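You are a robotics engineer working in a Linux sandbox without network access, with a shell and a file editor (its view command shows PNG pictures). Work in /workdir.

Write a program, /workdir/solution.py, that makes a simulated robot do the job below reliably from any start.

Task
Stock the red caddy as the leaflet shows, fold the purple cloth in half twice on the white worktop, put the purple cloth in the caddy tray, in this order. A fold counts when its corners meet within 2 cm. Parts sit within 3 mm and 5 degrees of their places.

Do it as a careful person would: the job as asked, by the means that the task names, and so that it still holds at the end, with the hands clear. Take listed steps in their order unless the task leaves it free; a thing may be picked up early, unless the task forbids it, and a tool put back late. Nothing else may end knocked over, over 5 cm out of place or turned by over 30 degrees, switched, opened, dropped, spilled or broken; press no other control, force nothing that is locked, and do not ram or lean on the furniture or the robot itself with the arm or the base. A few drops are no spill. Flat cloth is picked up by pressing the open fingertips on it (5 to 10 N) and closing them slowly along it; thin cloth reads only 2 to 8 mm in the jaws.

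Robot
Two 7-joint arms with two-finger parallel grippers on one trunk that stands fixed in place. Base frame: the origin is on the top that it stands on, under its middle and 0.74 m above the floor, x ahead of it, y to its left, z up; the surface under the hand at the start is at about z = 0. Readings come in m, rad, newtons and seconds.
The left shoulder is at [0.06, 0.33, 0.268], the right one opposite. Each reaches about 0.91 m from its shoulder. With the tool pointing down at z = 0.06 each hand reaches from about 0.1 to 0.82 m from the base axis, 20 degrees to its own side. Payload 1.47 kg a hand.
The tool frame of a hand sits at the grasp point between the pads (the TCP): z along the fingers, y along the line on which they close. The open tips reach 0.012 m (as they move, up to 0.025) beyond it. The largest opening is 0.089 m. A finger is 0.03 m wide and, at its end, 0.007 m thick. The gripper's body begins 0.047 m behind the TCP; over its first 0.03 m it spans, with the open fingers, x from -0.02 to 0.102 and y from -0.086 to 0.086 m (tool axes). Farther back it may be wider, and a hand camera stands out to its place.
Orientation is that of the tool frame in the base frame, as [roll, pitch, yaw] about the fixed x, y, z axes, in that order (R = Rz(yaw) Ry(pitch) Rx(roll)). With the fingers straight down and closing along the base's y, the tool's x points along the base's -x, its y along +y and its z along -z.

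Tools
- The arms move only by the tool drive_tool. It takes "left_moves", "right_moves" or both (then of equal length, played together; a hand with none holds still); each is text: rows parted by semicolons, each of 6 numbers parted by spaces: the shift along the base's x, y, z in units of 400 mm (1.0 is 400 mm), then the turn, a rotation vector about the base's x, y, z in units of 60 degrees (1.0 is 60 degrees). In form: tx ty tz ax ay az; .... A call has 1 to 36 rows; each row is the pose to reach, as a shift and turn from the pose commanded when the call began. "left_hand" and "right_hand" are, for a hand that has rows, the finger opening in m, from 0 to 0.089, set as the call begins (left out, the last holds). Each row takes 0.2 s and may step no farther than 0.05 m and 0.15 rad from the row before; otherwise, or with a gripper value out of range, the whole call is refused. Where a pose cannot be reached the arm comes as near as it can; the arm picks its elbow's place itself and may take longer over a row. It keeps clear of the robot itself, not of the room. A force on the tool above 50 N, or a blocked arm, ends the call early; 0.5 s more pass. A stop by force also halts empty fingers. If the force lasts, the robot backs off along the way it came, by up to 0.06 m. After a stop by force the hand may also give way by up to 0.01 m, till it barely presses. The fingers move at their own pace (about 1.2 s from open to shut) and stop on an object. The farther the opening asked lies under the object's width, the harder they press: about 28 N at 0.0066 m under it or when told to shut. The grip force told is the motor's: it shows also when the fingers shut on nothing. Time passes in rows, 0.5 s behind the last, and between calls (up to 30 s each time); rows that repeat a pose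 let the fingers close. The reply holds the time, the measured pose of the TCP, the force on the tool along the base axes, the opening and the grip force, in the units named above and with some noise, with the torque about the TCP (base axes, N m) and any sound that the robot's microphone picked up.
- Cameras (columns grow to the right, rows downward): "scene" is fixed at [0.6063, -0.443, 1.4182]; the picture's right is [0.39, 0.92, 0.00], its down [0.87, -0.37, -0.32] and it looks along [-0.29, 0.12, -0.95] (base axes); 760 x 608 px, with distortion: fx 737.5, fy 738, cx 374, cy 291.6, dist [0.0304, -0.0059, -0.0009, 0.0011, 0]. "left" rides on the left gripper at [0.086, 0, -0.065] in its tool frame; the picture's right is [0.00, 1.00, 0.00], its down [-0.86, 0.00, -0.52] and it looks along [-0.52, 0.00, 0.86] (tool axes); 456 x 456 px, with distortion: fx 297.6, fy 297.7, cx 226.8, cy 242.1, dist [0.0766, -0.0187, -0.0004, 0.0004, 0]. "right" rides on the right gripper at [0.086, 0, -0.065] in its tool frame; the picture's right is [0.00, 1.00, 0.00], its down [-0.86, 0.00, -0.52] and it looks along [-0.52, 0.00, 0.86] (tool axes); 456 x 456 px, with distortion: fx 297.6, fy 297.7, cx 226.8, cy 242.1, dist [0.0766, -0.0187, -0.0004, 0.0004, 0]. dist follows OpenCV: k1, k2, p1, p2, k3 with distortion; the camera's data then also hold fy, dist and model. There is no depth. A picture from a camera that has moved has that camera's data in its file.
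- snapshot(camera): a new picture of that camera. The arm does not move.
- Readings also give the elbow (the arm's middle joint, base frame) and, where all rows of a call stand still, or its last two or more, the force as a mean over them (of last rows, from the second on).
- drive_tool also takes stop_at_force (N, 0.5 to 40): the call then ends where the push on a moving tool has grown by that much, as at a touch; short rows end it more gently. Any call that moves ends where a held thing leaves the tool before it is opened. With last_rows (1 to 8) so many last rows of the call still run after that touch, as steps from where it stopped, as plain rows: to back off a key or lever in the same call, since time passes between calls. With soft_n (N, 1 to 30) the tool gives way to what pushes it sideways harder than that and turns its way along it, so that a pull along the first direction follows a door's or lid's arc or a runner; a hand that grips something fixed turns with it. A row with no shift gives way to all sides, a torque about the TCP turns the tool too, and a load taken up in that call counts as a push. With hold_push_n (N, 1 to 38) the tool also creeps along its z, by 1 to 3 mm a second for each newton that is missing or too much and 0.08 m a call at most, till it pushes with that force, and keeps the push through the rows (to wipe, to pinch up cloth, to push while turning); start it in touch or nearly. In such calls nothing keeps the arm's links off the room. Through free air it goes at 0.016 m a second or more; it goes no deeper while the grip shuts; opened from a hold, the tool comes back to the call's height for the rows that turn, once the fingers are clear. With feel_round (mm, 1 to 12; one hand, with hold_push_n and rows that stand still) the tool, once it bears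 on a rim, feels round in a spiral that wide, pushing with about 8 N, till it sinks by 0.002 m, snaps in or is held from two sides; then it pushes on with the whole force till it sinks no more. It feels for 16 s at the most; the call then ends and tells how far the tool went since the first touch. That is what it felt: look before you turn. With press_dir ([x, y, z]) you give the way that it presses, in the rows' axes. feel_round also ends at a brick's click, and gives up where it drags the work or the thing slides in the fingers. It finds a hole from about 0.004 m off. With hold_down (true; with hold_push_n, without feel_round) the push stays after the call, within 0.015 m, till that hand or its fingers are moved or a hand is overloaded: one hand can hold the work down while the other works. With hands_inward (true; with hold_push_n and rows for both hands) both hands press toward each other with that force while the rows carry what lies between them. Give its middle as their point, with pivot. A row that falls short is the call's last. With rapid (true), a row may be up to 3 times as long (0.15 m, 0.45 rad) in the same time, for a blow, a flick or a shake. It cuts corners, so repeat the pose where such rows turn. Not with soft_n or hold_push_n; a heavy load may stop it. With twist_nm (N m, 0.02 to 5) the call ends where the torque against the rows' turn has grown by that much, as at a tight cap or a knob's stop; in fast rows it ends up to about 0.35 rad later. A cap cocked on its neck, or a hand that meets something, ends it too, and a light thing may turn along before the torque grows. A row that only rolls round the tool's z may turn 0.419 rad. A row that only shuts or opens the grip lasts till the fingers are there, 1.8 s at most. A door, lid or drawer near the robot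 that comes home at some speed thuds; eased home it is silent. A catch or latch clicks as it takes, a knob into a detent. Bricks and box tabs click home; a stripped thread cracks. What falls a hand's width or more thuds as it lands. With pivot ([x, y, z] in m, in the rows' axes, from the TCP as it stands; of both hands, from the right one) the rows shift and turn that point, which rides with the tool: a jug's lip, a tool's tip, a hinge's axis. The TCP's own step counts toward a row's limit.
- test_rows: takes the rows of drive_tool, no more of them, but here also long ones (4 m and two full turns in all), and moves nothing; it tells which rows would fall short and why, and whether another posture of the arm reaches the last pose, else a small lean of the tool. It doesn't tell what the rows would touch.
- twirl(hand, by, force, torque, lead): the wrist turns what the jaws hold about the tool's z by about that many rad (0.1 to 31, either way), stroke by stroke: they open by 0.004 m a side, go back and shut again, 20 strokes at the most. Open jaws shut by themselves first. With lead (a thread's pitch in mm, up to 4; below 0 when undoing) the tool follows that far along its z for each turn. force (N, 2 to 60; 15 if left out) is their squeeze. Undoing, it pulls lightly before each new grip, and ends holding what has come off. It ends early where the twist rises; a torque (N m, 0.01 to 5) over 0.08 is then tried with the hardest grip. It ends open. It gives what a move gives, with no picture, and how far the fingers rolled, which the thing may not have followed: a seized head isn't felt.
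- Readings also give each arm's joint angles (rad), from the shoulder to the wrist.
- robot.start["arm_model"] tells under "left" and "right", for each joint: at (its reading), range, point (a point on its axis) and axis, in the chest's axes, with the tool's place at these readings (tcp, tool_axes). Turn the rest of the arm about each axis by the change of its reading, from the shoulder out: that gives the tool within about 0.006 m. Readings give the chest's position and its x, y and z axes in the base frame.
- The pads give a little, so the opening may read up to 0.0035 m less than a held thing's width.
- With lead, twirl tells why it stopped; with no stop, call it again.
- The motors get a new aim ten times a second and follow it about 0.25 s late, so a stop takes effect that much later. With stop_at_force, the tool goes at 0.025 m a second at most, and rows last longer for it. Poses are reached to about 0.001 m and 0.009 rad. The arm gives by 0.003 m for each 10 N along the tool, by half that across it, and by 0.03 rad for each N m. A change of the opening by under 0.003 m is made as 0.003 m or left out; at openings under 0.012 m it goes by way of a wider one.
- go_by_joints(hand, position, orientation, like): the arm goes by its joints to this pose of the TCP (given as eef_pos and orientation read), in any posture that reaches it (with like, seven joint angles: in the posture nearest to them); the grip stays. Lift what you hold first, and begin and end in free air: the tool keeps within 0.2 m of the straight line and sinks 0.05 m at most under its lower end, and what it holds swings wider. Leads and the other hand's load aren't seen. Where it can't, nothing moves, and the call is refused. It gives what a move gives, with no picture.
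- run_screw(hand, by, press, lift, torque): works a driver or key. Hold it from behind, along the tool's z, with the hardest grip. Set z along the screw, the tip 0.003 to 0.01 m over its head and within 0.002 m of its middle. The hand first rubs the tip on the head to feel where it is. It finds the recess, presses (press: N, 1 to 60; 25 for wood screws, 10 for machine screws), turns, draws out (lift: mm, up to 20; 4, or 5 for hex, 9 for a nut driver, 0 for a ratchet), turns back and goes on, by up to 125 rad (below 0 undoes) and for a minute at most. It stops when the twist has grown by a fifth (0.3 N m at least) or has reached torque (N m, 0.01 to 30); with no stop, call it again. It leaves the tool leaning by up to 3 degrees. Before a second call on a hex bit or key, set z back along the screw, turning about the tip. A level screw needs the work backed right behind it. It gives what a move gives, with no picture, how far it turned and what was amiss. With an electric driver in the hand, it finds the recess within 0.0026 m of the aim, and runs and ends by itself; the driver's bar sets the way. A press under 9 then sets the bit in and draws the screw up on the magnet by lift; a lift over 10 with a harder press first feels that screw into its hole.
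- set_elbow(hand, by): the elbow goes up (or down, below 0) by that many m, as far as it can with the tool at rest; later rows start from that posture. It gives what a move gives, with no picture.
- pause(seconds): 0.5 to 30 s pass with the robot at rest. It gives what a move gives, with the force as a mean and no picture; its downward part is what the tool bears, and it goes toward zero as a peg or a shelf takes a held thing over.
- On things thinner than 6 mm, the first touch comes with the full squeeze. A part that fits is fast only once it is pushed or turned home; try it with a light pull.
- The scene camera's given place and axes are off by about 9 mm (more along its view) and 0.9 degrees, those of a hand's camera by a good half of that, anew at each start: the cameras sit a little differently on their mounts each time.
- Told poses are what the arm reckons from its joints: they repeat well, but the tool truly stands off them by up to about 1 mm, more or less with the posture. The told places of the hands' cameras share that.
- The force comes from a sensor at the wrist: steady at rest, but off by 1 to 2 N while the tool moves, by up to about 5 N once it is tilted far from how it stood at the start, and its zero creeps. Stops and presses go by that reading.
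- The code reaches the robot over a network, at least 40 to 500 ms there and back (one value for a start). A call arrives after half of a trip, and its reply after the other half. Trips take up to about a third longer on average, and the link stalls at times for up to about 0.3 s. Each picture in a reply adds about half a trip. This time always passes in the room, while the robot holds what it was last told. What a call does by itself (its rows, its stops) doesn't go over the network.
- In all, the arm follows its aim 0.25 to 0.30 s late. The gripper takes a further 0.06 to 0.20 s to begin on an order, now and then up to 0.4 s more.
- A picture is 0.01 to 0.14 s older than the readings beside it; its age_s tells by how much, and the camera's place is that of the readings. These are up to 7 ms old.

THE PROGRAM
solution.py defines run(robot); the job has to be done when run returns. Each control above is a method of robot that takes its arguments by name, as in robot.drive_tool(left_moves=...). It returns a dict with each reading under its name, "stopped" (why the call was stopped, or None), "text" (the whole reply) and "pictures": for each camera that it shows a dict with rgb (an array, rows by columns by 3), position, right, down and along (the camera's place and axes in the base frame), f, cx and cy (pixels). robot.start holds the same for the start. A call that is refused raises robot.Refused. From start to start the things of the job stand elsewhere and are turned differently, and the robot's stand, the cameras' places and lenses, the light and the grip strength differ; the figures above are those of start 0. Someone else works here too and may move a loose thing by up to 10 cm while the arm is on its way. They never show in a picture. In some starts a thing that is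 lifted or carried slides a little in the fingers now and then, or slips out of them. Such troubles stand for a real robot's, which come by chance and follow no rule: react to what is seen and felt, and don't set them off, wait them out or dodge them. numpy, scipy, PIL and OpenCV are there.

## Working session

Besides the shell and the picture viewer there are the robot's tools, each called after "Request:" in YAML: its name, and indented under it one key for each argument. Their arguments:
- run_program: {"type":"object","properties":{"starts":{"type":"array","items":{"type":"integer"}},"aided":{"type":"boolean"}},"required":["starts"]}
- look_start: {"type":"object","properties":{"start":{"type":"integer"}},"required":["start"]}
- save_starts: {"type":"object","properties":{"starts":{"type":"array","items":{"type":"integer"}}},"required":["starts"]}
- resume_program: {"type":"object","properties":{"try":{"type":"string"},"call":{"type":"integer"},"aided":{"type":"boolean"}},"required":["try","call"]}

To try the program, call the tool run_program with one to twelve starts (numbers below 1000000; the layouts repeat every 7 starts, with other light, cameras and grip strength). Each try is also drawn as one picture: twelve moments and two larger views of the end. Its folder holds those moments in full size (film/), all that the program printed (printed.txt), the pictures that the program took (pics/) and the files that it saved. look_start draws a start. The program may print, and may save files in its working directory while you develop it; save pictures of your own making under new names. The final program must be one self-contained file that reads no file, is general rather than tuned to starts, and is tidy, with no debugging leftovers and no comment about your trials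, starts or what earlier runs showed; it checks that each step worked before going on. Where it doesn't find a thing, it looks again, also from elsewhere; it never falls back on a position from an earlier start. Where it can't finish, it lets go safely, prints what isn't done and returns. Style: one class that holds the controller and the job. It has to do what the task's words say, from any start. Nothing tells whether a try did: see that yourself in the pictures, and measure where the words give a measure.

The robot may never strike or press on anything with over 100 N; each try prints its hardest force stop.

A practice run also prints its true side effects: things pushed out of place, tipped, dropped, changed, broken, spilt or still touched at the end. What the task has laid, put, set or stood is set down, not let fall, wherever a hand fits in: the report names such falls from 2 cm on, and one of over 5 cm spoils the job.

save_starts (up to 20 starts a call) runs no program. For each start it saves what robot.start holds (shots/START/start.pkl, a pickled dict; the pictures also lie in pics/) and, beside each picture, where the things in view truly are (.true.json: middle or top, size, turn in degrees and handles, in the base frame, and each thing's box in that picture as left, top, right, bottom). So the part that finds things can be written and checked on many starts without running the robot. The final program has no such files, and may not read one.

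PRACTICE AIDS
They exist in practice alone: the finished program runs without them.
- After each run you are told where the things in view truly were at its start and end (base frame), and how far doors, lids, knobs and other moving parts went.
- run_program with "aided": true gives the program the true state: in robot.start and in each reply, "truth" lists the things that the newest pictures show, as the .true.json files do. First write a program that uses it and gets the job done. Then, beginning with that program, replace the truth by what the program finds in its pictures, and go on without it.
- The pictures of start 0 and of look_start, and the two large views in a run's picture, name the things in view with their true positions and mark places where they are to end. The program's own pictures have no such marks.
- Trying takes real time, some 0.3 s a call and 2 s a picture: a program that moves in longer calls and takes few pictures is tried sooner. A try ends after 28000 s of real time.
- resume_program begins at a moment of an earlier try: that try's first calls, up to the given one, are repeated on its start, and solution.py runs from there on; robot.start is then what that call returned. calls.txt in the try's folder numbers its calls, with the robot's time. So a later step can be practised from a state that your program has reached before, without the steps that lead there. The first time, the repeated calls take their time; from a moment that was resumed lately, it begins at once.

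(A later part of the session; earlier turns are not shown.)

```bash
cd /workdir && cat dev/c18.py dev/t18.sh dev/cl.py dev/f2.py dev/f1.py mkf.sh mkc.sh mk.sh dev/cg.sh
```

```text
def run(robot):
    spy,j=resumed(robot,START); spy.limit=900
    plan=cloth_plan([j.look('right')]); c=oblong(plan,(0.148,0.168),(0.3,0.325)); ys(spy,'strip')
    left,right=c[2:].mean(0)+heading(90)*DY,c[:2].mean(0)+heading(90)*RY; way=unit(left-right); h='left'; z=np.zeros(3)
    j.wait_aside('right')
    j.hover(h,*tipped(at_height(left-INSET*way,0.014),tool(bearing(way)+SKEW,LEAN),WS[0]),WS[0])
    j.shift(h, -UP * 0.026, step=0.005, stop_at_force=4); j.shift(h, z, rest=4, hold_push_n=PUSH)
    hs=HANDS if BOTH else ('left',)
    if BOTH: j.press('right',right+0.013*way,bearing(-way),WS[0],PUSH,4)
    spy.snapshot(camera=h); print('z',j.fingertips(h)[2])
    log=[]
    for k,w in enumerate(WS[1:]):
        j.drive({h:[j.aim[h]] for h in hs},jaws=dict.fromkeys(hs,w),rest=REST if w else 5,hold_push_n=PUSH); log.append([(round(j.opening(h)*1000,1),j.state[h+'_ft_force'][2]) for h in hs])
        if k in PICS: spy.tag='%.3f'%w; spy.snapshot(camera=h)
    print(log[0],log[-1]); ys(spy,'pinched')
    if not BOTH: j.pinch('right',right+0.013*way,bearing(-way))
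    j.carry({h:[j.raised(h,0.165)] for h in HANDS},0.018,rest=2); ys(spy,'lifted w %.4f %.4f'%(j.opening('left'),j.opening('right')))
    if not LAND: return
    span=j.span()
    poses = {hand: [] for hand in HANDS}
    for x, y, z, lean, ahead in WAY:
        point = np.array([x, y, z])
        poses["left"].append(tipped(point, tool(0, lean, 90)))
        poses["right"].append(j.fingers_at("right", point - span * heading(ahead), 180))
    j.tow({hand: way[:1] for hand, way in poses.items()}, 0.02, 4); ys(spy,'hang')
    j.tow({hand: way[1:] for hand, way in poses.items()}, 0.012, 2); ys(spy,'down w %.4f %.4f'%(j.opening('left'),j.opening('right')))
    j.release(HANDS, 0.022); ys(spy,'released')
    ctrace(j,spy); j.wait_aside('left'); j.view_cloth()
#!/bin/bash
cd /workdir; echo "START=65; BOTH=1; LAND=1; LEAN=0; DY=-0.0005; RY=0; INSET=0.013; SKEW=0; PUSH=6; REST=0; PICS=(); WS=[0.044,0.04,0.035,0.028,0.02,0.012,0]; WAY=((0.382,-0.36, 0.16, 30, 0), (0.382,-0.33, 0.12, 35, 0), (0.38,-0.28, 0.075, 42, 0), (0.375,-0.24, 0.042, 42, 2), (0.371,-0.21, 0.024, 42, 4.3), (0.366,-0.175, 0.012, 42, 7.5)); $1" > dev/p17.py; ./mkc.sh dev/p17.py dev/c18.py
def resumed(robot,n):
    spy=Spy(robot); j=Job(spy)
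    for h in HANDS: j.white[h],j.mount[h],j.caddy=(np.array(x) for x in CALS[n][h])
    j.stocked=list(PARTS); spy.extra=lambda:dict(mount=dict(j.mount),white=dict(j.white),caddy=j.caddy)
    return spy,j
def scene(spy,tag=''):
    spy.tag=tag; r=spy.snapshot(camera='scene'); return corners(spy,tag)
def corners(spy,tag=''):
    t=spy.truth['purple cloth']; c=np.array(t['own_corners'])
    print(f"[{spy.last['time_s']:.0f} s{spy.n-1}]",tag,np.round(c*1000).astype(int).tolist(),'open',t.get('lies_open'),'top',t.get('top_z')); return c
def hands(j):
    for h in HANDS: print('   ',h,j.pose(h)[0],'w',j.opening(h),'F',j.state[h+'_ft_force'],'q',np.round(j.state[h+'_joint angles'],2))
def pinch(j,hand,point,axes,opening=0.04,push=7):
    j.move(hand,tipped(point+UP*0.015,axes,opening),jaws=opening,rest=2)
    j.move(hand,tipped(point-UP*0.012,axes,opening),step=0.004,stop_at_force=4)
    j.move(hand,j.aim[hand],rest=2,hold_push_n=push)
    j.move(hand,j.aim[hand],jaws=0.0,rest=8,hold_push_n=push)
    print('pinch',hand,j.opening(hand),j.pose(hand)[0])
def path(j,pts,yl,yr,RL,RR,**k):
    return j.drive({'left':[tipped([x,yl,z],RL) for x,z in pts],'right':[tipped([x,yr,z],RR) for x,z in pts]},**k)
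def overview(j,spy,tag):
    j.park('left'); j.swing('right',np.array([0.30,-0.24,0.27]),tool(0,-8)); spy.tag=tag; v=j.look('right'); corners(spy,tag); return v
def lay_forward(j,spy,yl,yr,RL,RR,x0=0.16,x1=0.40,hang=0.28):
    path(j,[(x0,hang+0.05),(x0,hang-0.01)],yl,yr,RL,RR,rest=3); corners(spy,'touch')
    path(j,[((x0+x1)/2,0.11),(x1,0.012)],yl,yr,RL,RR,step=0.02,rest=2)
def release(j,hs=HANDS,w=0.04,up=0.1):
    j.drive({h:[j.aim[h]] for h in hs},jaws={h:w for h in hs})
    j.drive({h:[(j.aim[h][0]+UP*up,j.aim[h][1])] for h in hs},step=0.025)
def taut(j,limit=3.0,step=0.008,most=30):
    for k in range(most):
        d=unit(j.aim['left'][0]-j.aim['right'][0])
        f=(np.array(j.state['right_ft_force'])-j.state['left_ft_force'])@d/2
        if f>limit: break
        j.drive({'left':[(j.aim['left'][0]+d*step/2,j.aim['left'][1])],'right':[(j.aim['right'][0]-d*step/2,j.aim['right'][1])]},rest=2)
    print('taut',np.linalg.norm(j.pose('left')[0]-j.pose('right')[0]),f)
def tip_near(j,hand,at,side,h=0.16):
    """look from straight above at the tip nearest to `at`"""
    R=tool(side); p=at_height(at+0.015*heading(side),h)-R@CAMERA_AT
    if np.linalg.norm(p-j.aim[hand][0])<0.15 and np.linalg.norm(turn_between(R,j.aim[hand][1]))<1.2: j.move(hand,(p,R),jaws=0.06,rest=1)
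    else: j.swing(hand,p,R)
    v=j.look(hand); pl=cloth_plan([v]); ts=tips_of(pl)
    return min(ts,key=lambda t:np.linalg.norm(t.at-at))
def pinch2(j,hand,point,axes,opening=0.04,push=7,slow=False):
    j.move(hand,tipped(point+UP*0.012,axes,opening),jaws=opening,rest=1)
    j.move(hand,tipped(point-UP*0.012,axes,opening),step=0.005,stop_at_force=4)
    j.move(hand,j.aim[hand],rest=2,hold_push_n=push)
    if slow:
        for w in np.arange(opening-0.008,0.011,-0.008): j.move(hand,j.aim[hand],jaws=w,rest=1,hold_push_n=push)
    j.move(hand,j.aim[hand],jaws=0.0,rest=5,hold_push_n=push)
    return j.opening(hand)
def pinch_both(j,spots,opening=0.04,push=7):
    """spots: {hand:(point,axes)}"""
    j.drive({h:[tipped(p+UP*0.012,R,opening)] for h,(p,R) in spots.items()},jaws={h:opening for h in spots},rest=1)
    for h,(p,R) in spots.items():
        j.move(h,tipped(p-UP*0.012,R,opening),step=0.005,stop_at_force=4)
        j.move(h,j.aim[h],rest=2,hold_push_n=push)
        j.move(h,j.aim[h],jaws=0.0,rest=5,hold_push_n=push)
        print('pinch',h,j.opening(h),j.pose(h)[0]-p)
def gaps(c):
    d=cdist(c,c)*1000; return ' '.join('%d%d:%.0f'%(a,b,d[a,b]) for a in range(4) for b in range(a+1,4))
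def pairpath(j,pts,off,RL,RR,**k):
    off=np.array(off)
    return j.drive({'left':[tipped(np.array(p)+off,RL) for p in pts],'right':[tipped(np.array(p)-off,RR) for p in pts]},**k)
def ctrace(j,spy):
    spy.extra=lambda:dict(mount=dict(j.mount),white=dict(j.white),caddy=j.caddy)
    trace(j,spy,['stretch','lay_out','lay_alone','lay_back','fold_first','fold_second','stow','put_down'])
    vc=j.view_cloth
    def vc2(*a):
        spy.tag='view'; pl=vc(*a)
        if pl is None: print('no plan'); return pl
        q,s=quadrangle(pl); q=q[np.argsort([(-90.0 - bearing(c - q.mean(0))) % 360 for c in q])]
        t='sides %s stray %.0f'%(np.round(np.linalg.norm(q-np.roll(q,-1,0),axis=1)*1000).astype(int),s*1000)
        if 'purple cloth' in spy.truth: c=np.array(spy.truth['purple cloth']['own_corners']); print(f"[{spy.last['time_s']:.0f} s{spy.n-1}] view",str(np.round(c*1000).astype(int).tolist()).replace(' ',''),t,'gaps',np.sort(np.round(cdist(c,c)[np.triu_indices(4,1)]*1000).astype(int))[[0,1,5]])
        else: print(f"[{spy.last['time_s']:.0f} s{spy.n-1}] view",t)
        return pl
    j.view_cloth=vc2
    ru=j.rub
    def ru2(h,ws):
        ru(h,ws); print('     pinch',h,np.round(j.fingertips(h)*1000).astype(int),'yaw %.0f'%yaw_of(j.pose(h)[1]),'w',j.opening(h))
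    j.rub=ru2
    bt=j.best_tip
    def bt2(pl,h):
        t=bt(pl,h)
        if t is None: print('     no tip',h); return t
        c=np.array(spy.truth['purple cloth']['own_corners']) if 'purple cloth' in spy.truth else np.zeros((4,3)); d=np.linalg.norm((c-t.at)[:,:2],axis=1)
        print('     tip',h,t.at[:2],'@%.0f'%bearing(t.out),(t.shares*100).astype(int),'corner %d at %.0f mm'%(d.argmin(),d.min()*1000)); return t
    j.best_tip=bt2
def lview(j,spy,tag):
    j.swing('left',np.array([0.3,-0.2,0.27]),tool(0,-8)); j.set_jaws('left',0.089); spy.tag=tag; v=j.look('left'); print('   ',gaps(corners(spy,tag))); return v
def shots(j,spy,tag,hs=HANDS):
    for h in hs: spy.tag=tag; spy.snapshot(camera=h)
    c=corners(spy,tag); print('    w',[j.opening(h) for h in HANDS],gaps(c))
def ys(spy,tag):
    spy.snapshot(camera='left'); c=np.array(spy.truth['purple cloth']['own_corners']); print(tag,'y',np.round(c[:,1]*1000).astype(int),'x',np.round(c[:,0]*1000).astype(int),'z',np.round(c[:,2]*1000).astype(int),'max %.0f'%(cdist(c,c).max()*1000))
def edge_x(j,y):
    j.hover('left',*j.fingers_at('left',(0.36,y,0.08),0,0.06),0.06)
    pl=cloth_plan([j.look('left')]); o=pl.outline; return o[np.abs(o[:,1]-y)<0.01][:,0].max()
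def trial(j,spy,y,opening,push,stepw,inset=0.013):
    x=edge_x(j,y); h='left'; z=np.zeros(3)
    j.press(h,np.array([x-inset,y,0.0]),0,opening,push,2)
    if stepw:
        for w in np.arange(opening-stepw,0.0115,-stepw): j.shift(h,z,jaws=w,hold_push_n=push)
    j.shift(h,z,jaws=0.0,rest=5,hold_push_n=push); w=j.opening(h)
    spy.tag='%g %g %g w%.1f'%(opening,push,stepw,w*1000); spy.snapshot(camera=h)
    print(spy.n-1,'y %.3f x %.3f'%(y,x),spy.tag,'z %.4f'%j.pose(h)[0][2])
    if x>0.385: j.shift(h,heading(180)*(x-0.378),step=0.005,hold_push_n=3)
    for w in np.arange(0.016,opening+0.006,0.012): j.shift(h,z,jaws=w,rest=1,hold_push_n=5)
    j.shift(h,UP*0.03); print('   ',j.pose(h)[0],j.aim[h][0],j.opening(h))
def run(robot):
    spy=Spy(robot); j=Job(spy); spy.limit=1000
    ctrace(j,spy)
    st=j.stock
    def st2(): st(); print('STOCKED',spy.last['time_s'],'real %.0f'%(time.time()-spy.t0),{h:[np.round(j.white[h],1).tolist(),np.round(j.mount[h],5).tolist(),np.round(j.caddy,5).tolist()] for h in HANDS})
    j.stock=st2
    folds=[]; f1=j.fold_first; sp=j.spread
    def f12(c): folds.append(1); f1(c)
    def sp2(p):
        if folds: raise TimeoutError('spread after fold')
        sp(p)
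    j.fold_first=f12; j.spread=sp2
    try: j.run()
    except TimeoutError as e: print('GAVE UP',e)
    print('real %.0f'%(time.time()-spy.t0))
def run(robot):
    spy=Spy(robot); j=Job(spy); spy.limit=1900
    ctrace(j,spy)
    st=j.stock
    def st2(): st(); print('STOCKED',spy.last['time_s'],'real %.0f'%(time.time()-spy.t0),{h:[np.round(j.white[h],1).tolist(),np.round(j.mount[h],5).tolist(),np.round(j.caddy,5).tolist()] for h in HANDS})
    j.stock=st2
    try: j.run()
    except TimeoutError as e: print('GAVE UP',e)
    print('real %.0f'%(time.time()-spy.t0))
#!/bin/bash
cd /workdir; ./mk.sh src/*.py dev/model.py dev/cals.py dev/dbg.py dev/cl.py "$@"; python3 -c "import solution"
#!/bin/bash
cd /workdir; ./mk.sh src/00_head.py src/10_vision.py $(ls src/15_*.py 2>/dev/null) src/20_motion.py src/30_stock.py $(ls src/40_*.py 2>/dev/null) dev/model.py dev/cals.py dev/dbg.py dev/cl.py "$@"; python3 -c "import solution"
#!/bin/bash
cat "$@" > /workdir/solution.py
#!/bin/bash
for d in "$@"; do echo "== $d"; grep -v -e "-> None" $d/log.txt | sed -e 's/STOCKED \(.*\) {.left.*/STOCKED \1/' -e 's/F \[.*q \[[^]]*\]//' | grep -v -e "${X:-zzzz}" | cut -c1-${W:-150} | head -${N:-40}; done
```

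```bash
cd /workdir && cat src/30_stock.py
```

```text
    # ------------------------------------------------------------ the caddy

    def search_caddy(self, hand):
        """Looks from one place after another till the caddy shows; returns that view."""
        for eye, side in (((0.42, 0.08, 0.36), -15), ((0.40, -0.12, 0.40), -30), ((0.42, 0.22, 0.40), 15),
                          ((0.45, 0.0, 0.50), 0)):
            view = self.look_from(hand, eye, at_height(eye - 0.2 * heading(side), 0.0), side)
            if view is None:
                continue
            self.white[hand] = self.white[hand] * white_of(view)
            view = self.look(hand)
            place = rough_caddy(view)
            if place is not None:
                self.caddy = place
                return view
        raise Trouble("the caddy was not found")

    def calibrate(self, hand):
        """Finds the caddy, and from its rims seen from several sides how the hand's camera truly sits."""
        for height in (0.24, 0.28, 0.21):
            self.mount[hand] = np.zeros(6)
            views = [self.search_caddy(hand)]
            row = on_caddy(self.caddy, 0.0, 0.0, RIM_Z)
            for across_row, along_row, lower in ((0.18, 0.14, 0.0), (0.11, 0.0, 0.03), (0.12, -0.16, 0.0)):
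                eye = on_caddy(self.caddy, across_row, along_row, height - lower)
                views.append(self.look_from(hand, eye, row, bearing(eye - row)))
            fit = fit_caddy([view for view in views if view is not None], self.caddy, PARTS)
            self.shift(hand, UP * (0.28 - self.aim[hand][0][2]))
            if fit is not None and fit[2] < 0.4:
                self.mount[hand], self.caddy = fit[:2]
                return
        raise Trouble("the caddy's sockets could not be measured")

    def refind_caddy(self, part=None):
        """Finds the caddy anew from over its tray, whatever stands in it or is held."""
        eye = on_caddy(self.caddy, 0.2, 0.0, 0.33)
        self.glide(*aimed(eye, on_caddy(self.caddy, 0.06, 0.0, 0.0), self.caddy[2]), part, within=0.05)
        view = self.look("right")
        place, score = match_rims(view, self.caddy, PARTS, 0.004)
        if score < 0.3:
            place = rough_caddy(view)
            if place is None:
                raise Trouble("the caddy is not where it was")
            place = match_rims(view, place, PARTS, 0.02)[0]
        refitted = refit_caddy(view, place, PARTS, self.hidden_in(view, part))
        self.caddy = place if refitted is None else refitted

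    def hidden_in(self, view, part):
        """The pixels that the stocked parts and the held one hide."""
        position, axes = self.pose("right")
        hidden = np.zeros_like(view.free)
        for other in self.stocked:
            hidden |= covered_by(view, above_rim(other), at_height(self.seat(other), RIM_Z), UP)
        if part is not None:
            hidden |= covered_by(view, part, position + axes @ self.held[0], axes @ self.held[1])
        return hidden

    def seat(self, part):
        return on_caddy(self.caddy, 0.0, part.seat, FLOOR_Z)

    def in_caddy(self, places, out):
        """Whether places lie over the caddy, no farther than `out` from its row toward the tray."""
        across_row, along_row, _ = np.transpose((places - at_height(self.caddy, 0.0)) @ tool(self.caddy[2]))
        return (across_row > -TRAY[0]) & (across_row < out) & (np.abs(along_row) < TRAY[3])

    def obstacles(self, but=None):
        """Posts for the parts, wherever they are, and for the caddy's walls and its row."""
        posts = [BRACKET]
        for part in PARTS:
            if part in self.stocked:
                posts += posts_of(part, self.seat(part))
            elif part is not but and part.name in self.loose:
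                posts += posts_of(part, *self.loose[part.name])
        along, out = np.arange(TRAY[2], TRAY[3] + 0.004, 0.007), np.arange(-TRAY[0], TRAY[1], 0.007)
        walls = [(x, y) for x in (-TRAY[0], 0.0, TRAY[0] - 0.002, TRAY[1] + 0.002) for y in along]
        walls += [(x, y) for x in out for y in (TRAY[2] - 0.002, TRAY[3] + 0.002)]
        return posts + [(*on_caddy(self.caddy, x, y, 0.0)[:2], 0.003, RIM_Z) for x, y in walls]

    # ------------------------------------------------------------ finding the parts

    def survey(self, wide):
        """Looks over the worktop from several sides and notes where the loose parts are."""
        places = [(-20, 0.40), (-45, 0.40), (-70, 0.40), (-95, 0.40)]
        if wide:
            places = [(68, 0.66), (52, 0.55), (35, 0.45), (8, 0.40)] + places
        self.shift("right", UP * max(0.25 - self.aim["right"][0][2], 0.0), jaws=JAWS_OPEN)
        views = [self.look("right") for way, radius in places
                 if self.swing("right", self.around("right", way, radius, 0.3), tool(way))]
        grid = plan_grid(WORKTOP[0], WORKTOP[1] if wide else (WORKTOP[1][0], -0.1), 0.004, 0.0).reshape(-1, 3)
        for x, y, radius, _ in TALL:
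            grid = grid[np.hypot(grid[:, 0] - x, grid[:, 1] - y) > radius + 0.01]
        on_row = grid[self.in_caddy(grid, TRAY[0])] + UP * RIM_Z
        coarse = plan_grid(*WORKTOP, 0.015, 0.015).reshape(-1, 3)
        purple, shown = (sum(pick(view.free & mask, project(view, coarse)) for view, mask in zip(views, masks))
                         for masks in ([view.masks["purple"] for view in views], [True] * len(views)))
        self.heap = [(x, y, 0.012, HEAP_Z) for x, y, _ in coarse[purple > 0.5 * shown]]
        self.loose = {}
        for part in sorted(PARTS, key=lambda p: p.paint[0][0] == "white"):
            if part in self.stocked:
                pose = (self.seat(part), UP)
            else:
                *pose, score = best_pose(views, part, *standing_poses(np.vstack([grid, on_row])))
                if wide and score < 0.5:
                    *lying, lying_score = best_pose(views, part, *lying_poses(part, grid[::2], (0.002, 0.022), 15))
                    pose, score = (lying, lying_score) if lying_score > score else (pose, score)
                if score < 0.25:
                    continue
                self.loose[part.name] = tuple(pose)
            for view in views:
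                view.free &= ~(covered_by(view, part, *pose) & ~view.masks["white"])

    def refresh(self, view, wanted):
        """Checks the standing parts against a new view; returns whether the wanted one was seen."""
        seen = False
        for part in PARTS:
            foot, axis = self.loose.get(part.name, (None, None))
            if foot is None or axis[2] < 0.98 or not paint_share(view, part, foot[None], axis[None])[1][0]:
                continue
            for spread in (0.012, 0.125):
                places = plan_grid(foot[:2] - spread, foot[:2] + spread, 0.002, foot[2]).reshape(-1, 3)
                found, _, score = best_pose([view], part, *standing_poses(places))
                if score > 0.45:
                    found = fit_part([view], part, lambda v: (found + np.r_[v, 0.0], UP), np.full(2, 0.01))[0]
                    self.loose[part.name] = (found, UP)
                    seen |= part is wanted
                    break
        return seen

    def measure_lying(self, part):
        """Looks at a fallen part from close by and from several sides; returns its foot and axis."""
        foot, axis = self.loose[part.name]
        middle = foot + axis * height_of(part) / 2
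        out = middle - self.base("right")
        ahead = np.interp(np.hypot(*out[:2]), (0.12, 0.3), (0.22, 0.12))
        views = []
        for side in bearing(out) + np.array([-45, -10, 30, -75, -105, 60, -130]):
            if len(views) < 3:
                views += filter(None, [self.look_from("right", middle + ahead * heading(side) + UP * 0.27, middle, side)])
        if len(views) < 2:
            raise Trouble(f"the hand can't get a look at the fallen {part.name}")
        places = plan_grid(middle[:2] - 0.045, middle[:2] + 0.045, 0.004, 0.0).reshape(-1, 3)
        foot, axis, _ = best_pose(views, part, *lying_poses(part, places, np.arange(0.002, 0.045, 0.007), 10))
        floor = FLOOR_Z * self.in_caddy(middle, TRAY[1])
        *pose, score = max((fit_lying(views, part, end, way, floor)
                            for end, way in ((foot, axis), (foot + axis * height_of(part), -axis))), key=lambda f: f[2])
        if score < 0.45:
            raise Trouble(f"the fallen {part.name} is not where it was")
        self.loose[part.name] = tuple(pose)
        return pose

    def measure_held(self, part, view):
        """Corrects the held part's foot and axis in the tool frame by a view."""
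        if self.opening("right") < part.grip * 0.55:
            raise Trouble(f"the {part.name} slipped out of the hand")
        position, axes = self.pose("right")
        foot, axis = self.held
        pads = float((UP * 0.008 - foot) @ axis)
        slide, tilt, aside = (g.reshape(-1, 1) for g in np.meshgrid(
            np.arange(-0.004, 0.02, 0.0007), np.radians(np.arange(-5, 5.1, 0.5)), (-0.0008, 0.0, 0.0008)))
        sideways = np.cross((0, 1, 0), axis)
        tilted = unit(axis + tilt * sideways)
        feet = foot + pads * axis - (pads + slide) * tilted + aside * sideways
        foot, axis, _ = best_pose([view], part, position + feet @ axes.T, tilted @ axes.T)
        foot, axis, share = fit_part([view], part, bent(foot, axis, pads),
                                     np.array([0.0005, 0.0005, 0.001, 0.01, 0.01]), reaches=(3, 2))
        if share > 0.4:
            self.held = (foot - position) @ axes, axis @ axes

    # ------------------------------------------------------------ handling the parts

    def route(self, goal):
        """A line for the right hand that keeps off its column, the worktop's edges and the parts that stand about."""
        start = self.aim["right"][0]
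        if np.hypot(*(goal - start)[:2]) < 0.1:
            return np.array([start, goal])
        grid = plan_grid(*WORKTOP, 0.01, 0.0)
        cost = 1 + 30000 * nearness(np.linalg.norm(grid - self.base("right"), axis=2), 0.205)
        cost += 80 * nearness(np.minimum(grid[..., :2] - WORKTOP[0], WORKTOP[1] - grid[..., :2]).min(2), 0.2)
        for x, y, _, _ in TALL:
            cost += 300 * nearness(np.linalg.norm(grid - (x, y, 0), axis=2), 0.15)
        for foot in [foot for foot, _ in self.loose.values()] + [self.seat(part) for part in self.stocked]:
            cost += 60 * nearness(np.linalg.norm((grid - foot)[..., :2], axis=2), 0.12)
        cost += 30 * nearness(np.linalg.norm(grid - on_caddy(self.caddy, 0.0, TRAY[2], 0.0), axis=2), 0.14)
        return cheapest_way(grid, cost, start, goal)

    def glide(self, position, axes, part=None, jaws=None, within=0.004):
        """Takes the right hand to a pose: up, across no higher than needed, and down; slowly if it holds a part."""
        points = hand_points(jaws or self.opening("right"))[::3]
        if part is not None:
            points = np.vstack([points, part_points(part, *self.held)])
        step = 0.035 if part is None else 0.016
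        poses = [self.aim["right"]] + self.along("right", self.route(position), axes, step)
        posts = np.array(self.obstacles() + self.heap)
        heights = []
        for at, turned in poses:
            spread = points @ turned.T
            over = cdist(posts[:, :2], (at + spread)[:, :2]) < posts[:, 2:3] + 0.022
            heights.append(np.max(over * posts[:, 3:] - spread[:, 2]) + (0.035 if part is None else 0.02))
        heights = np.maximum(ndimage.maximum_filter1d(heights, 3), [at[2] for at, _ in poses])
        heights = np.max(heights - 0.02 * np.abs(np.subtract.outer(*[np.arange(len(poses))] * 2)), axis=1)
        path = [(at_height(at, z), turned) for (at, turned), z in zip(poses, heights)]
        if self.move("right", *path, (position, axes), step=step + 0.011, jaws=jaws, rest=1):
            raise Trouble(self.state["stopped"])
        if not self.arrived("right", position, within):
            raise Trouble("the right hand could not get to its place")

    def best_grasp(self, options, opening, part):
        """Of (cost, position, axes) options, the cheapest that the arm reaches, with room for the fingers to close."""
        points = np.vstack([hand_points(opening), hand_points(min(opening, part.grip))])
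        posts = [post for post in self.obstacles(but=part) + TALL if np.hypot(*(options[0][1][:2] - post[:2])) < 0.22]
        ranked = []
        for cost, position, axes in options:
            roll = wrap(bearing(position - self.base("right")) - yaw_of(axes))
            room = clearance(points @ axes.T + position, posts)
            cost += sum(nearness(np.linalg.norm(position - p) + 0.05 * np.linalg.norm(axes - a), 0.05) for p, a in self.tried)
            if room > 0.0015 and abs(roll) < 168:
                ranked.append((cost + abs(roll) / 900 - min(room, 0.012) / 0.02, position, axes))
        line = self.route(at_height(options[0][1], max(options[0][1][2] + 0.06, 0.2)))
        for _, position, axes in sorted(ranked, key=lambda option: option[0])[:16]:
            if self.reaches("right", *self.along("right", line, axes, 0.035)[::-4][::-1], (position, axes), (line[-1], axes)):
                self.tried.append((position, axes))
                return position, axes
        return None

    def take(self, part, position, axes):
        """Lowers the open hand round a part and closes on it."""
        if self.move("right", (position, axes), step=0.01, stop_at_force=4, rest=1):
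            raise Trouble(f"the hand met something on its way down to the {part.name}")
        self.set_jaws("right", 0.0)
        if not part.grip * 0.75 < self.opening("right") < part.grip + 0.002:
            raise Trouble(f"the {part.name} was not between the fingers")
        foot, axis = self.loose.pop(part.name)
        self.held = (foot - position) @ axes * (1, 0, 1), unit(axis @ axes * (1, 0, 1))

    def pick_standing(self, part):
        """Takes a standing part by its top."""
        opening = min(part.grip + 0.024, JAWS_OPEN)
        for _ in range(4):
            foot = self.loose[part.name][0]
            pads = foot + UP * (height_of(part) - part.depth - 0.008)
            out = foot - self.base("right")
            least = np.interp(np.hypot(*out[:2]), (0.11, 0.14, 0.2, 0.21), (20, 14, 7, 0))
            options = []
            for lean in (least, least + 8, least + 16):
                for roll in range(-150, 151, 15) if lean == 0 else range(-30, 31, 15):
                    axes = tool(bearing(out) + roll, lean)
                    options.append((lean / 30 + abs(roll) / 600, pads - 0.008 * axes[:, 2], axes))
            grasp = self.best_grasp(options, opening, part)
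            if grasp is None:
                raise Trouble(f"there is no room to take the {part.name}")
            position, axes = grasp
            above = at_height(position, foot[2] + height_of(part) + 0.045)
            self.glide(above + unit(out) * least / 700, axes, jaws=opening)
            if not self.refresh(self.look("right"), part):
                raise Trouble(f"the {part.name} is not where it was")
            moved = self.loose[part.name][0] - foot
            if np.linalg.norm(moved) < 0.008:
                self.move("right", (above + moved - UP * 0.01, axes))
                return self.take(part, position + moved, axes)
        raise Trouble(f"the {part.name} does not stay put")

    def carried_to(self, foot, axes, axis=UP):
        """The tool pose, turned as little as may be from `axes`, that has the held part at `foot` along `axis`."""
        way = np.cross(axes @ self.held[1], axis)
        axes = turn(unit(way) * np.arctan2(np.linalg.norm(way), axes @ self.held[1] @ axis)) @ axes
        return foot - axes @ self.held[0], axes

    def let_go(self, part, gap, away):
        self.held = None
        self.set_jaws("right", min(part.grip + gap, JAWS_OPEN))
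        self.shift("right", away, step=0.025)

    def set_in_tray(self, part):
        """Sets the held part down in the middle of the tray by touch: upright if the grasp allows, else on its side."""
        foot = on_caddy(self.caddy, 0.135, -0.02, FLOOR_Z)
        way = bearing(foot - self.base("right"))
        axes, axis = tool(way - 15, 30 * self.held[0][0] / height_of(part)), UP
        if self.held[1][2] > -0.5:
            camera_at_top = self.held[1][0] > 0
            axes, axis = tool(way - 145 * camera_at_top), heading(way + (-145 if camera_at_top else 180))
            foot = on_caddy(self.caddy, 0.16, 0.02, FLOOR_Z + part.grip / 2) - axis * height_of(part) / 2
        position, axes = self.carried_to(foot, axes, axis)
        self.glide(position + UP * 0.04, axes, part)
        self.measure_held(part, self.look("right"))
        position, axes = self.carried_to(foot, axes, axis)
        self.move("right", (position + UP * 0.03, axes), (position - UP * 0.012, axes), step=0.004, stop_at_force=2)
        self.let_go(part, 0.03, -0.05 * axes[:, 2] + UP * 0.03)
        self.loose[part.name] = (foot, axis)

    def pick_lying(self, part, ways):
        """Takes a fallen part in an early one of these ways (height up it, yaw from its axis, lean, roll) that fits."""
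        foot, axis = self.loose[part.name]
        for opening in (part.grip + 0.018, part.grip + 0.008):
            options = []
            for height, yaw, lean, roll in ways:
                axes = turn(axis * np.radians(roll)) @ tool(bearing(axis) + yaw, lean)
                lowest = (hand_points(part.grip) @ axes.T)[:, 2].min()
                depth = min(part.grip / 2 - 0.003, 0.014 + abs(lean) / 4000 + abs(roll) / 2000) + 0.012 * abs(axis[2])
                options.append((len(options) / 60,
                                foot + axis * height - axes[:, 2] * (depth + lowest) / axes[2, 2], axes))
            grasp = self.best_grasp(options, opening, part)
            if grasp is not None:
                self.glide(grasp[0] + UP * (part.grip + 0.015), grasp[1], jaws=opening)
                self.take(part, *grasp)
                return True
        return False

    def roll_free(self, part):
        """Rolls a fallen part away from what it lies against, with the shut fingers on its back."""
        foot, axis = self.loose[part.name]
        posts, side = self.obstacles(but=part) + TALL, heading(bearing(axis) + 90)
        side = max(side, -side, key=lambda s: clearance(part_points(part, foot + 0.03 * s, axis), posts))
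        top = foot + axis * height_of(part) * 0.45 + UP * (part.grip / 2 + tip_reach(0.0))
        options = [(abs(ahead), top + ahead * side, tool(bearing(side) + yaw))
                   for yaw in (0, 180) for ahead in (-0.005, 0.0, 0.005, 0.008)]
        grasp = self.best_grasp(options, 0.0, part)
        if grasp is None:
            raise Trouble(f"there is no room to get at the fallen {part.name}")
        self.glide(grasp[0] + UP * 0.02, grasp[1], jaws=0.0)
        self.shift("right", -UP * 0.028, step=0.002, stop_at_force=2)
        stroke = 2 * (0.013 - (grasp[0] - top) @ side)
        self.shift("right", np.zeros(3), hold_push_n=4, rest=3)
        self.shift("right", side * stroke, step=0.002, hold_push_n=4, rest=4)
        self.shift("right", UP * 0.02, step=0.004)
        self.loose[part.name] = (foot + side * stroke / 2, axis)

    def stand_up(self, part):
        """Stands a fallen part up in the tray; where it lies awkwardly, it is first laid there the right way round."""
        length = height_of(part)
        for _ in range(5):
            foot, axis = self.measure_lying(part)
            hard = max(foot[2], foot[2] + axis[2] * length) < FLOOR_Z + part.grip / 2 + 0.003
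            if hard and self.pick_lying(part, [(length * 0.76, 180, lean, 0) for lean in (-45, -38)]):
                return self.set_in_tray(part)
            if self.pick_lying(part, [(length * share, yaw, lean, roll)
                                      for lean, roll in ((0, 0), (0, 12), (0, -12), (20, 0), (-20, 0), (0, 24), (0, -24))
                                      for share in (0.5, 0.65, 0.35, 0.78) for yaw in (180, 0)]):
                self.set_in_tray(part)
            else:
                self.roll_free(part)
            self.shift("right", UP * max(0.22 - self.aim["right"][0][2], 0.0), jaws=JAWS_OPEN)
        raise Trouble(f"the fallen {part.name} could not be stood up")

    def socket_pose(self, part):
        """The tool pose that seats the held part, or holds it a few millimetres short where the hand needs that."""
        options = []
        for yaw in range(-180, 180, 6):
            position, axes = self.carried_to(self.seat(part), tool(yaw))
            options += [(short / 0.015, position + UP * short, axes) for short in (0.0, 0.005, 0.01)]
        return self.best_grasp(options, part.grip + 0.008, part)

    def insert(self, part, position, axes):
        """Measures part and socket from beside the socket, then lowers the part into it."""
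        short = round((position + axes @ self.held[0])[2] - FLOOR_Z, 4)
        refound = False
        for attempt in range(4):
            beside = self.carried_to(on_caddy(self.caddy, 0.065, part.seat, RIM_Z + 0.025), axes)
            if np.linalg.norm(beside[0] - self.aim["right"][0]) < 0.08:
                self.move("right", beside, step=0.016, rest=1)
            else:
                self.glide(*beside, part)
            view = self.look("right")
            self.measure_held(part, view)
            position, axes = self.pose("right")
            place = refit_caddy(view, self.caddy, PARTS, self.hidden_in(view, part))
            if place is not None:
                self.caddy = place
            elif not refound:
                refound = True
                self.refind_caddy(part)
                continue
            drift = self.aim["right"][0] - position, turn_between(axes, self.aim["right"][1])
            position, axes = self.carried_to(self.seat(part), axes)
            position, axes = position + drift[0], turn(drift[1]) @ axes
            over = position + UP * (RIM_Z - FLOOR_Z + 0.012)
            if self.move("right", (over + UP * 0.008, axes), (over, axes), step=0.016, rest=1) \
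                    or not self.arrived("right", over):
                raise Trouble(f"the {part.name} did not get over its socket")
            self.move("right", (position + UP * (short or -0.003), axes), step=0.005, stop_at_force=3, rest=1)
            if self.opening("right") < part.grip * 0.55:
                raise Trouble(f"the {part.name} slipped out of the hand")
            if attempt and (self.pose("right")[0] - position)[2] > 0.02:
                self.move("right", self.aim["right"], hold_push_n=8, feel_round=3, press_dir=[0, 0, -1], rest=2)
                self.move("right", (at_height(self.aim["right"][0], position[2] + short), axes),
                          step=0.005, stop_at_force=3)
            if (self.pose("right")[0] - position)[2] < 0.016:
                self.let_go(part, 0.012, UP * max(0.185 - position[2], 0.06))
                return self.shift("right", 0.1 * heading(self.caddy[2] - 30))
            self.shift("right", UP * 0.02)
        raise Trouble(f"the {part.name} does not go into its socket")

    def is_seated(self, part):
        """Whether the part shows in its socket, seen from over the tray."""
        places = np.vstack([self.seat(part) + plan_grid((-0.003, -0.003), (0.0035, 0.0035), 0.001, rise).reshape(-1, 3)
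                            for rise in RIM_Z - FLOOR_Z + np.arange(0.0, 0.045, 0.002)])
        for along_row in min(part.seat, 0.03) + np.array([0.0, -0.05]):
            eye = on_caddy(self.caddy, 0.19, along_row, 0.28)
            self.glide(*aimed(eye, self.seat(part) + UP * 0.02, bearing(eye - self.seat(part))), jaws=JAWS_OPEN, within=0.05)
            foot, _, score = best_pose([self.look("right")], above_rim(part), *standing_poses(places))
            if score > 0.4 and foot[2] < RIM_Z + 0.009:
                return True
        return False

    def stock_part(self, part):
        if part.name not in self.loose:
            raise Trouble(f"the {part.name} was not found")
        if self.loose[part.name][1][2] < 0.98:
            self.stand_up(part)
        self.pick_standing(part)
        target = self.socket_pose(part)
        if target is None:
            self.set_in_tray(part)
            self.pick_standing(part)
            target = self.socket_pose(part)
        if target is None:
            raise Trouble(f"the hand has no room at the {part.name}'s socket")
        self.insert(part, *target)
        if not self.is_seated(part):
            raise Trouble(f"the {part.name} does not show in its socket")

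    def free_hand(self, part):
        """After a mishap: sets down what the right hand still holds, and opens it."""
        self.shift("right", np.zeros(3), rest=4)
        if self.held is not None and self.opening("right") > part.grip * 0.55:
            try:
                self.set_in_tray(part)
            except Trouble:
                self.shift("right", -UP * 0.2 * (self.opening("right") > part.grip * 0.55), step=0.005, stop_at_force=2)
        self.let_go(part, 0.03, UP * 0.06)
        self.shift("right", UP * max(0.22 - self.aim["right"][0][2], 0.0))
        self.swing("right", self.around("right", 35, 0.4, 0.27), tool(35))

    def stock(self):
        self.survey(wide=False)
        for part in PARTS:
            self.tried = []
            for attempt in range(9):
                try:
                    if attempt:
                        self.free_hand(part)
                        if self.is_seated(part):
                            break
                        self.survey(wide=True)
                    self.stock_part(part)
                    break
                except Trouble as trouble:
                    print(f"Trying again: {trouble}")
            else:
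                raise Trouble(f"the {part.name} could not be stocked")
            self.loose.pop(part.name, None)
            self.stocked.append(part)
```

```bash
cd /workdir && cat src/15_cloth_vision.py; cat dev/dbg.py | head -70
```

```text
# ---------------------------------------------------------------- the cloth

def cloth_plan(views, z=0.002):
    """The cloth from above, a millimetre to the cell: the places that are purple in every view that shows them."""
    def judged(grid):
        pixels = [project(view, grid) for view in views]
        shown = [pick(view.free, at) for view, at in zip(views, pixels)]
        bare = [seen & (sample(view.masks["purple"], at) < 0.5) for view, at, seen in zip(views, pixels, shown)]
        return np.any(shown, axis=0) & ~np.any(bare, axis=0), np.any(shown, axis=0)

    coarse = plan_grid(WORKTOP[0], np.add(WORKTOP[1], 0.06), 0.006, z)
    labels, count = ndimage.label(ndimage.binary_opening(judged(coarse)[0]))
    if not count:
        return None
    spots = coarse[labels == np.bincount(labels[labels > 0]).argmax()]
    grid = plan_grid(spots.min(0) - 0.07, spots.max(0) + 0.07, 0.001, z)
    cloth, shown = judged(grid)
    labels = ndimage.label(ndimage.binary_closing(cloth, iterations=1))[0]
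    cloth = ndimage.binary_fill_holes(labels == np.bincount(labels[labels > 0]).argmax())
    outline = max(cv2.findContours(np.uint8(cloth), cv2.RETR_EXTERNAL, cv2.CHAIN_APPROX_NONE)[0], key=len)[:, 0]
    cells = outline[:, 1], outline[:, 0]
    return SimpleNamespace(grid=grid, cloth=cloth, outline=grid[cells], hidden=disc_mean(~shown, 10)[cells] > 0.01)


def on_plan(plan, layer, points):
    return pick(layer, (points - plan.grid[0, 0])[..., 1::-1] / 0.001)


def disc_mean(layer, radius):
    disc = np.float32(np.hypot(*np.ogrid[-radius:radius + 1, -radius:radius + 1]) <= radius)
    return cv2.filter2D(np.float32(layer), -1, disc / disc.sum(), borderType=cv2.BORDER_CONSTANT)


def tips_of(plan):
    """The outline's pointed places, each with the way that it points and the cloth's share of discs round it."""
    shares = np.column_stack([on_plan(plan, disc_mean(plan.cloth, radius), plan.outline) for radius in (7, 16, 32)])
    blunt = shares[:, :2].mean(1)
    tips = []
    for k in np.flatnonzero((blunt == ndimage.minimum_filter1d(blunt, 41, mode="wrap")) & ~plan.hidden):
        at = plan.outline[k]
        near = plan.grid[plan.cloth & (np.linalg.norm(plan.grid - at, axis=2) < 0.02)]
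        if all(np.linalg.norm(at - tip.at) > 0.01 for tip in tips):
            tips.append(SimpleNamespace(at=at, out=unit(at - near.mean(0)), shares=shares[k]))
    return tips


def quadrangle(plan):
    """The corners of the four straight sides that fit the cloth's outline, and how far the outline strays from them."""
    outline = plan.outline[:, :2]
    corners = cv2.boxPoints(cv2.minAreaRect(np.float32(outline * 1000))) / 1000.0
    for _ in range(3):
        ways = unit(np.roll(corners, -1, 0) - corners)
        normals = ways[:, ::-1] * (1, -1)
        off = np.abs(outline @ normals.T - (corners * normals).sum(1))
        lines = [cv2.fitLine(np.float32(outline[off.argmin(1) == k] * 1000), cv2.DIST_L1, 0, 0.01, 0.01).ravel()
                 for k in range(4)]
        rows = np.array([(way_y, -way_x, (way_y * x - way_x * y) / 1000) for way_x, way_y, x, y in lines])
        corners = np.array([np.linalg.lstsq(rows[[k - 1, k], :2], rows[[k - 1, k], 2], rcond=None)[0] for k in range(4)])
    return np.column_stack([corners, np.zeros(4)]), float(off.min(1).max())


def oblong(plan, across_x, along_y):
    """The corners (near right, near left, far left, far right) if the cloth lies as a neat oblong of this size."""
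    corners, stray = quadrangle(plan)
    corners = corners[np.argsort([(-90.0 - bearing(corner - corners.mean(0))) % 360 for corner in corners])]
    sides = np.linalg.norm(corners - np.roll(corners, -1, 0), axis=1)
    fits = all(low < side < high for side, (low, high) in zip(sides, (along_y, across_x) * 2))
    return corners if fits and stray < 0.009 else None


def bite_of(plan, tip, depth):
    """Where, which way and how wide the open fingers go down to take in a tip: a narrow one by its last `depth`."""
    if tip.shares[1] > 0.24:
        return tip.at - (depth + 0.011) * tip.out, bearing(tip.out), 0.04
    near = plan.grid[plan.cloth & (np.linalg.norm(plan.grid - tip.at, axis=2) < 0.06)]
    off = np.linalg.norm(near - tip.at, axis=1)
    end, rest = near[off < 0.012], near[off > 0.018]
    options = []
    for yaw in bearing(tip.out) + np.arange(-90, 91, 5):
        out, side = heading(yaw), heading(yaw + 90)
        middle = out * ((end @ out).max() - depth + 0.015) + side * (end @ side).mean()
        beyond = np.maximum(np.abs((rest - middle) @ np.column_stack([out, side])) - (0.015, 0.022), 0.0)
        options.append((nearness(np.linalg.norm(beyond, axis=1), 0.016).sum() + abs(yaw - bearing(tip.out)) / 5, yaw, middle))
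    _, yaw, middle = min(options, key=lambda option: option[0])
    return middle, yaw, 0.03


def purple_share(views, points):
    """How many of the points that the views show are cloth in them."""
    pixels = [project(view, points) for view in views]
    shown = sum(pick(view.free, at).sum() for view, at in zip(views, pixels))
    return sum(pick(view.free & view.masks["purple"], at).sum() for view, at in zip(views, pixels)) / max(shown, 1)

import pickle, time
np.set_printoptions(precision=4, suppress=True, linewidth=170)
class Spy:
    """wraps the robot: saves every picture with the state, logs stops"""
    def __init__(s,robot,verbose=False):
        s._r=robot; s.Refused=robot.Refused; s.start=dict(robot.start); s.start.setdefault('arm_model',MODEL); s.last=s.start; s.n=0; s.tag=''; s.truth={}; s.verbose=verbose; s.t0=time.time(); s.limit=1e9
        s.note(s.start)
    def note(s,r):
        for t in r.get('truth') or []: s.truth[t['name']]=t
    def __getattr__(s,name):
        f=getattr(s._r,name)
        def call(**kw):
            if time.time()-s.t0>s.limit: raise TimeoutError('dev limit')
            try: r=f(**kw)
            except s.Refused as x:
                print('  REFUSED',name,str(x)[:150]); raise
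            if name=='snapshot':
                s.note(r); c=kw['camera']; d=dict(r['pictures'][c]); d['truth']=r.get('truth'); d['tag']=s.tag; d['hand']=c
                d['state']={k:v for k,v in s.last.items() if k not in('pictures','text','truth','arm_model')}
                d['extra']=s.extra() if 'extra' in s.__dict__ else None
                pickle.dump(d,open(f's{s.n:03d}_{c}.pkl','wb')); s.n+=1
            elif name!='test_rows':
                s.last=r
                far='out of reach' in r['text']
                if far or (r['stopped'] and 'stop_at_force' not in kw) or s.verbose:
                    for h in HANDS:
                        if h+'_moves' in kw or kw.get('hand')==h: print(f"  [{r['time_s']:.1f}] {s.tag} {name} {h} {np.array(r[h+'_eef_pos'])} w {r[h+'_width']} F {r[h+'_ft_force']} q {np.round(r[h+'_joint angles'],2)} {'SHORT' if far else ''} {r['stopped'] or ''}")
                if far and s.verbose is not None: print('     ',[l[:300] for l in r['text'].split('\n') if 'reach' in l])
                for l in r['text'].split('\n'):
                    if any(k in l.lower() for k in('sound','thud','heard','microphone')): print(f"  [{r['time_s']:.1f}] SOUND",l[:200])
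            return r
        return call
import builtins
_logf=[None]
def print(*a,**k):
    if _logf[0] is None: _logf[0]=open('log.txt','w')
    builtins.print(*a,**k,file=_logf[0]); _logf[0].flush()
def brief(v):
    if isinstance(v,SimpleNamespace): return getattr(v,'name','view')
    if isinstance(v,np.ndarray): return str(np.round(v,4)).replace('\n','') if v.shape!=(3,3) else 'yaw%.0f/z%s'%(bearing(np.cross(v[:,1],-UP)),np.round(v[:,2],2)) if v.size<10 else 'arr'
    if isinstance(v,(tuple,list)): return '('+', '.join(brief(x) for x in v)+')' if len(v)<6 else '[%d]'%len(v)
    if isinstance(v,float): return '%.4f'%v
    return str(v)[:60]
def trace(j,spy,names):
    spy.extra=lambda:dict(mount=dict(j.mount),white=dict(j.white),caddy=j.caddy)
    for n in names:
        def mk(n,f):
            def g(*a,**k):
                old=spy.tag; spy.tag=n
                try: r=f(*a,**k)
                except Trouble as e:
                    print(f"[{spy.last['time_s']:.0f}] {n} TROUBLE {str(e)[:90]}"); raise
                finally: spy.tag=old
                print(f"[{spy.last['time_s']:.0f} s{spy.n-1}] {n}",' '.join(brief(x) for x in a if isinstance(x,(SimpleNamespace,str)))[:30],'->',brief(r) if not(isinstance(r,np.ndarray) and r.size>12) else 'arr')
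                if n=='survey': print('   ',{k:brief(v) for k,v in j.loose.items()})
                return r
            return g
        setattr(j,n,mk(n,getattr(j,n)))
```

```bash
cd /workdir && nproc && free -g | head -2 && head -12 runs/060_start61/log.txt | cut -c1-330; grep -l "other arm" runs/0[456]*/log.txt | head -20
```

```text
2
               total        used        free      shared  buff/cache   available
Mem:               3           0           3           0           0           3
  [245.5]  drive_tool right [0.1077 0.2062 0.1415] w 0.0355 F [0.1, 0.3, -0.3] q [-0.73 -0.59  2.05  1.86  0.6   1.06  2.44] SHORT 
      ['right hand out of reach, approached as far as the arm can: row 3 (row 3: the arm would meet the other arm; short by 0.014 m and 0.0 rad)']
Trying again: the crayon does not show in its socket
Trying again: the crayon was not found
Trying again: the crayon was not found
Trying again: the crayon was not found
Trying again: the crayon was not found
Trying again: the crayon was not found
Trying again: the crayon was not found
Trying again: the crayon was not found
Trying again: the crayon was not found
Giving up: the crayon could not be stocked. Not done: stock the caddy; fold the cloth twice and put it in the tray.
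runs/046_start52/log.txt
runs/052_start54/log.txt
runs/060_start61/log.txt
```

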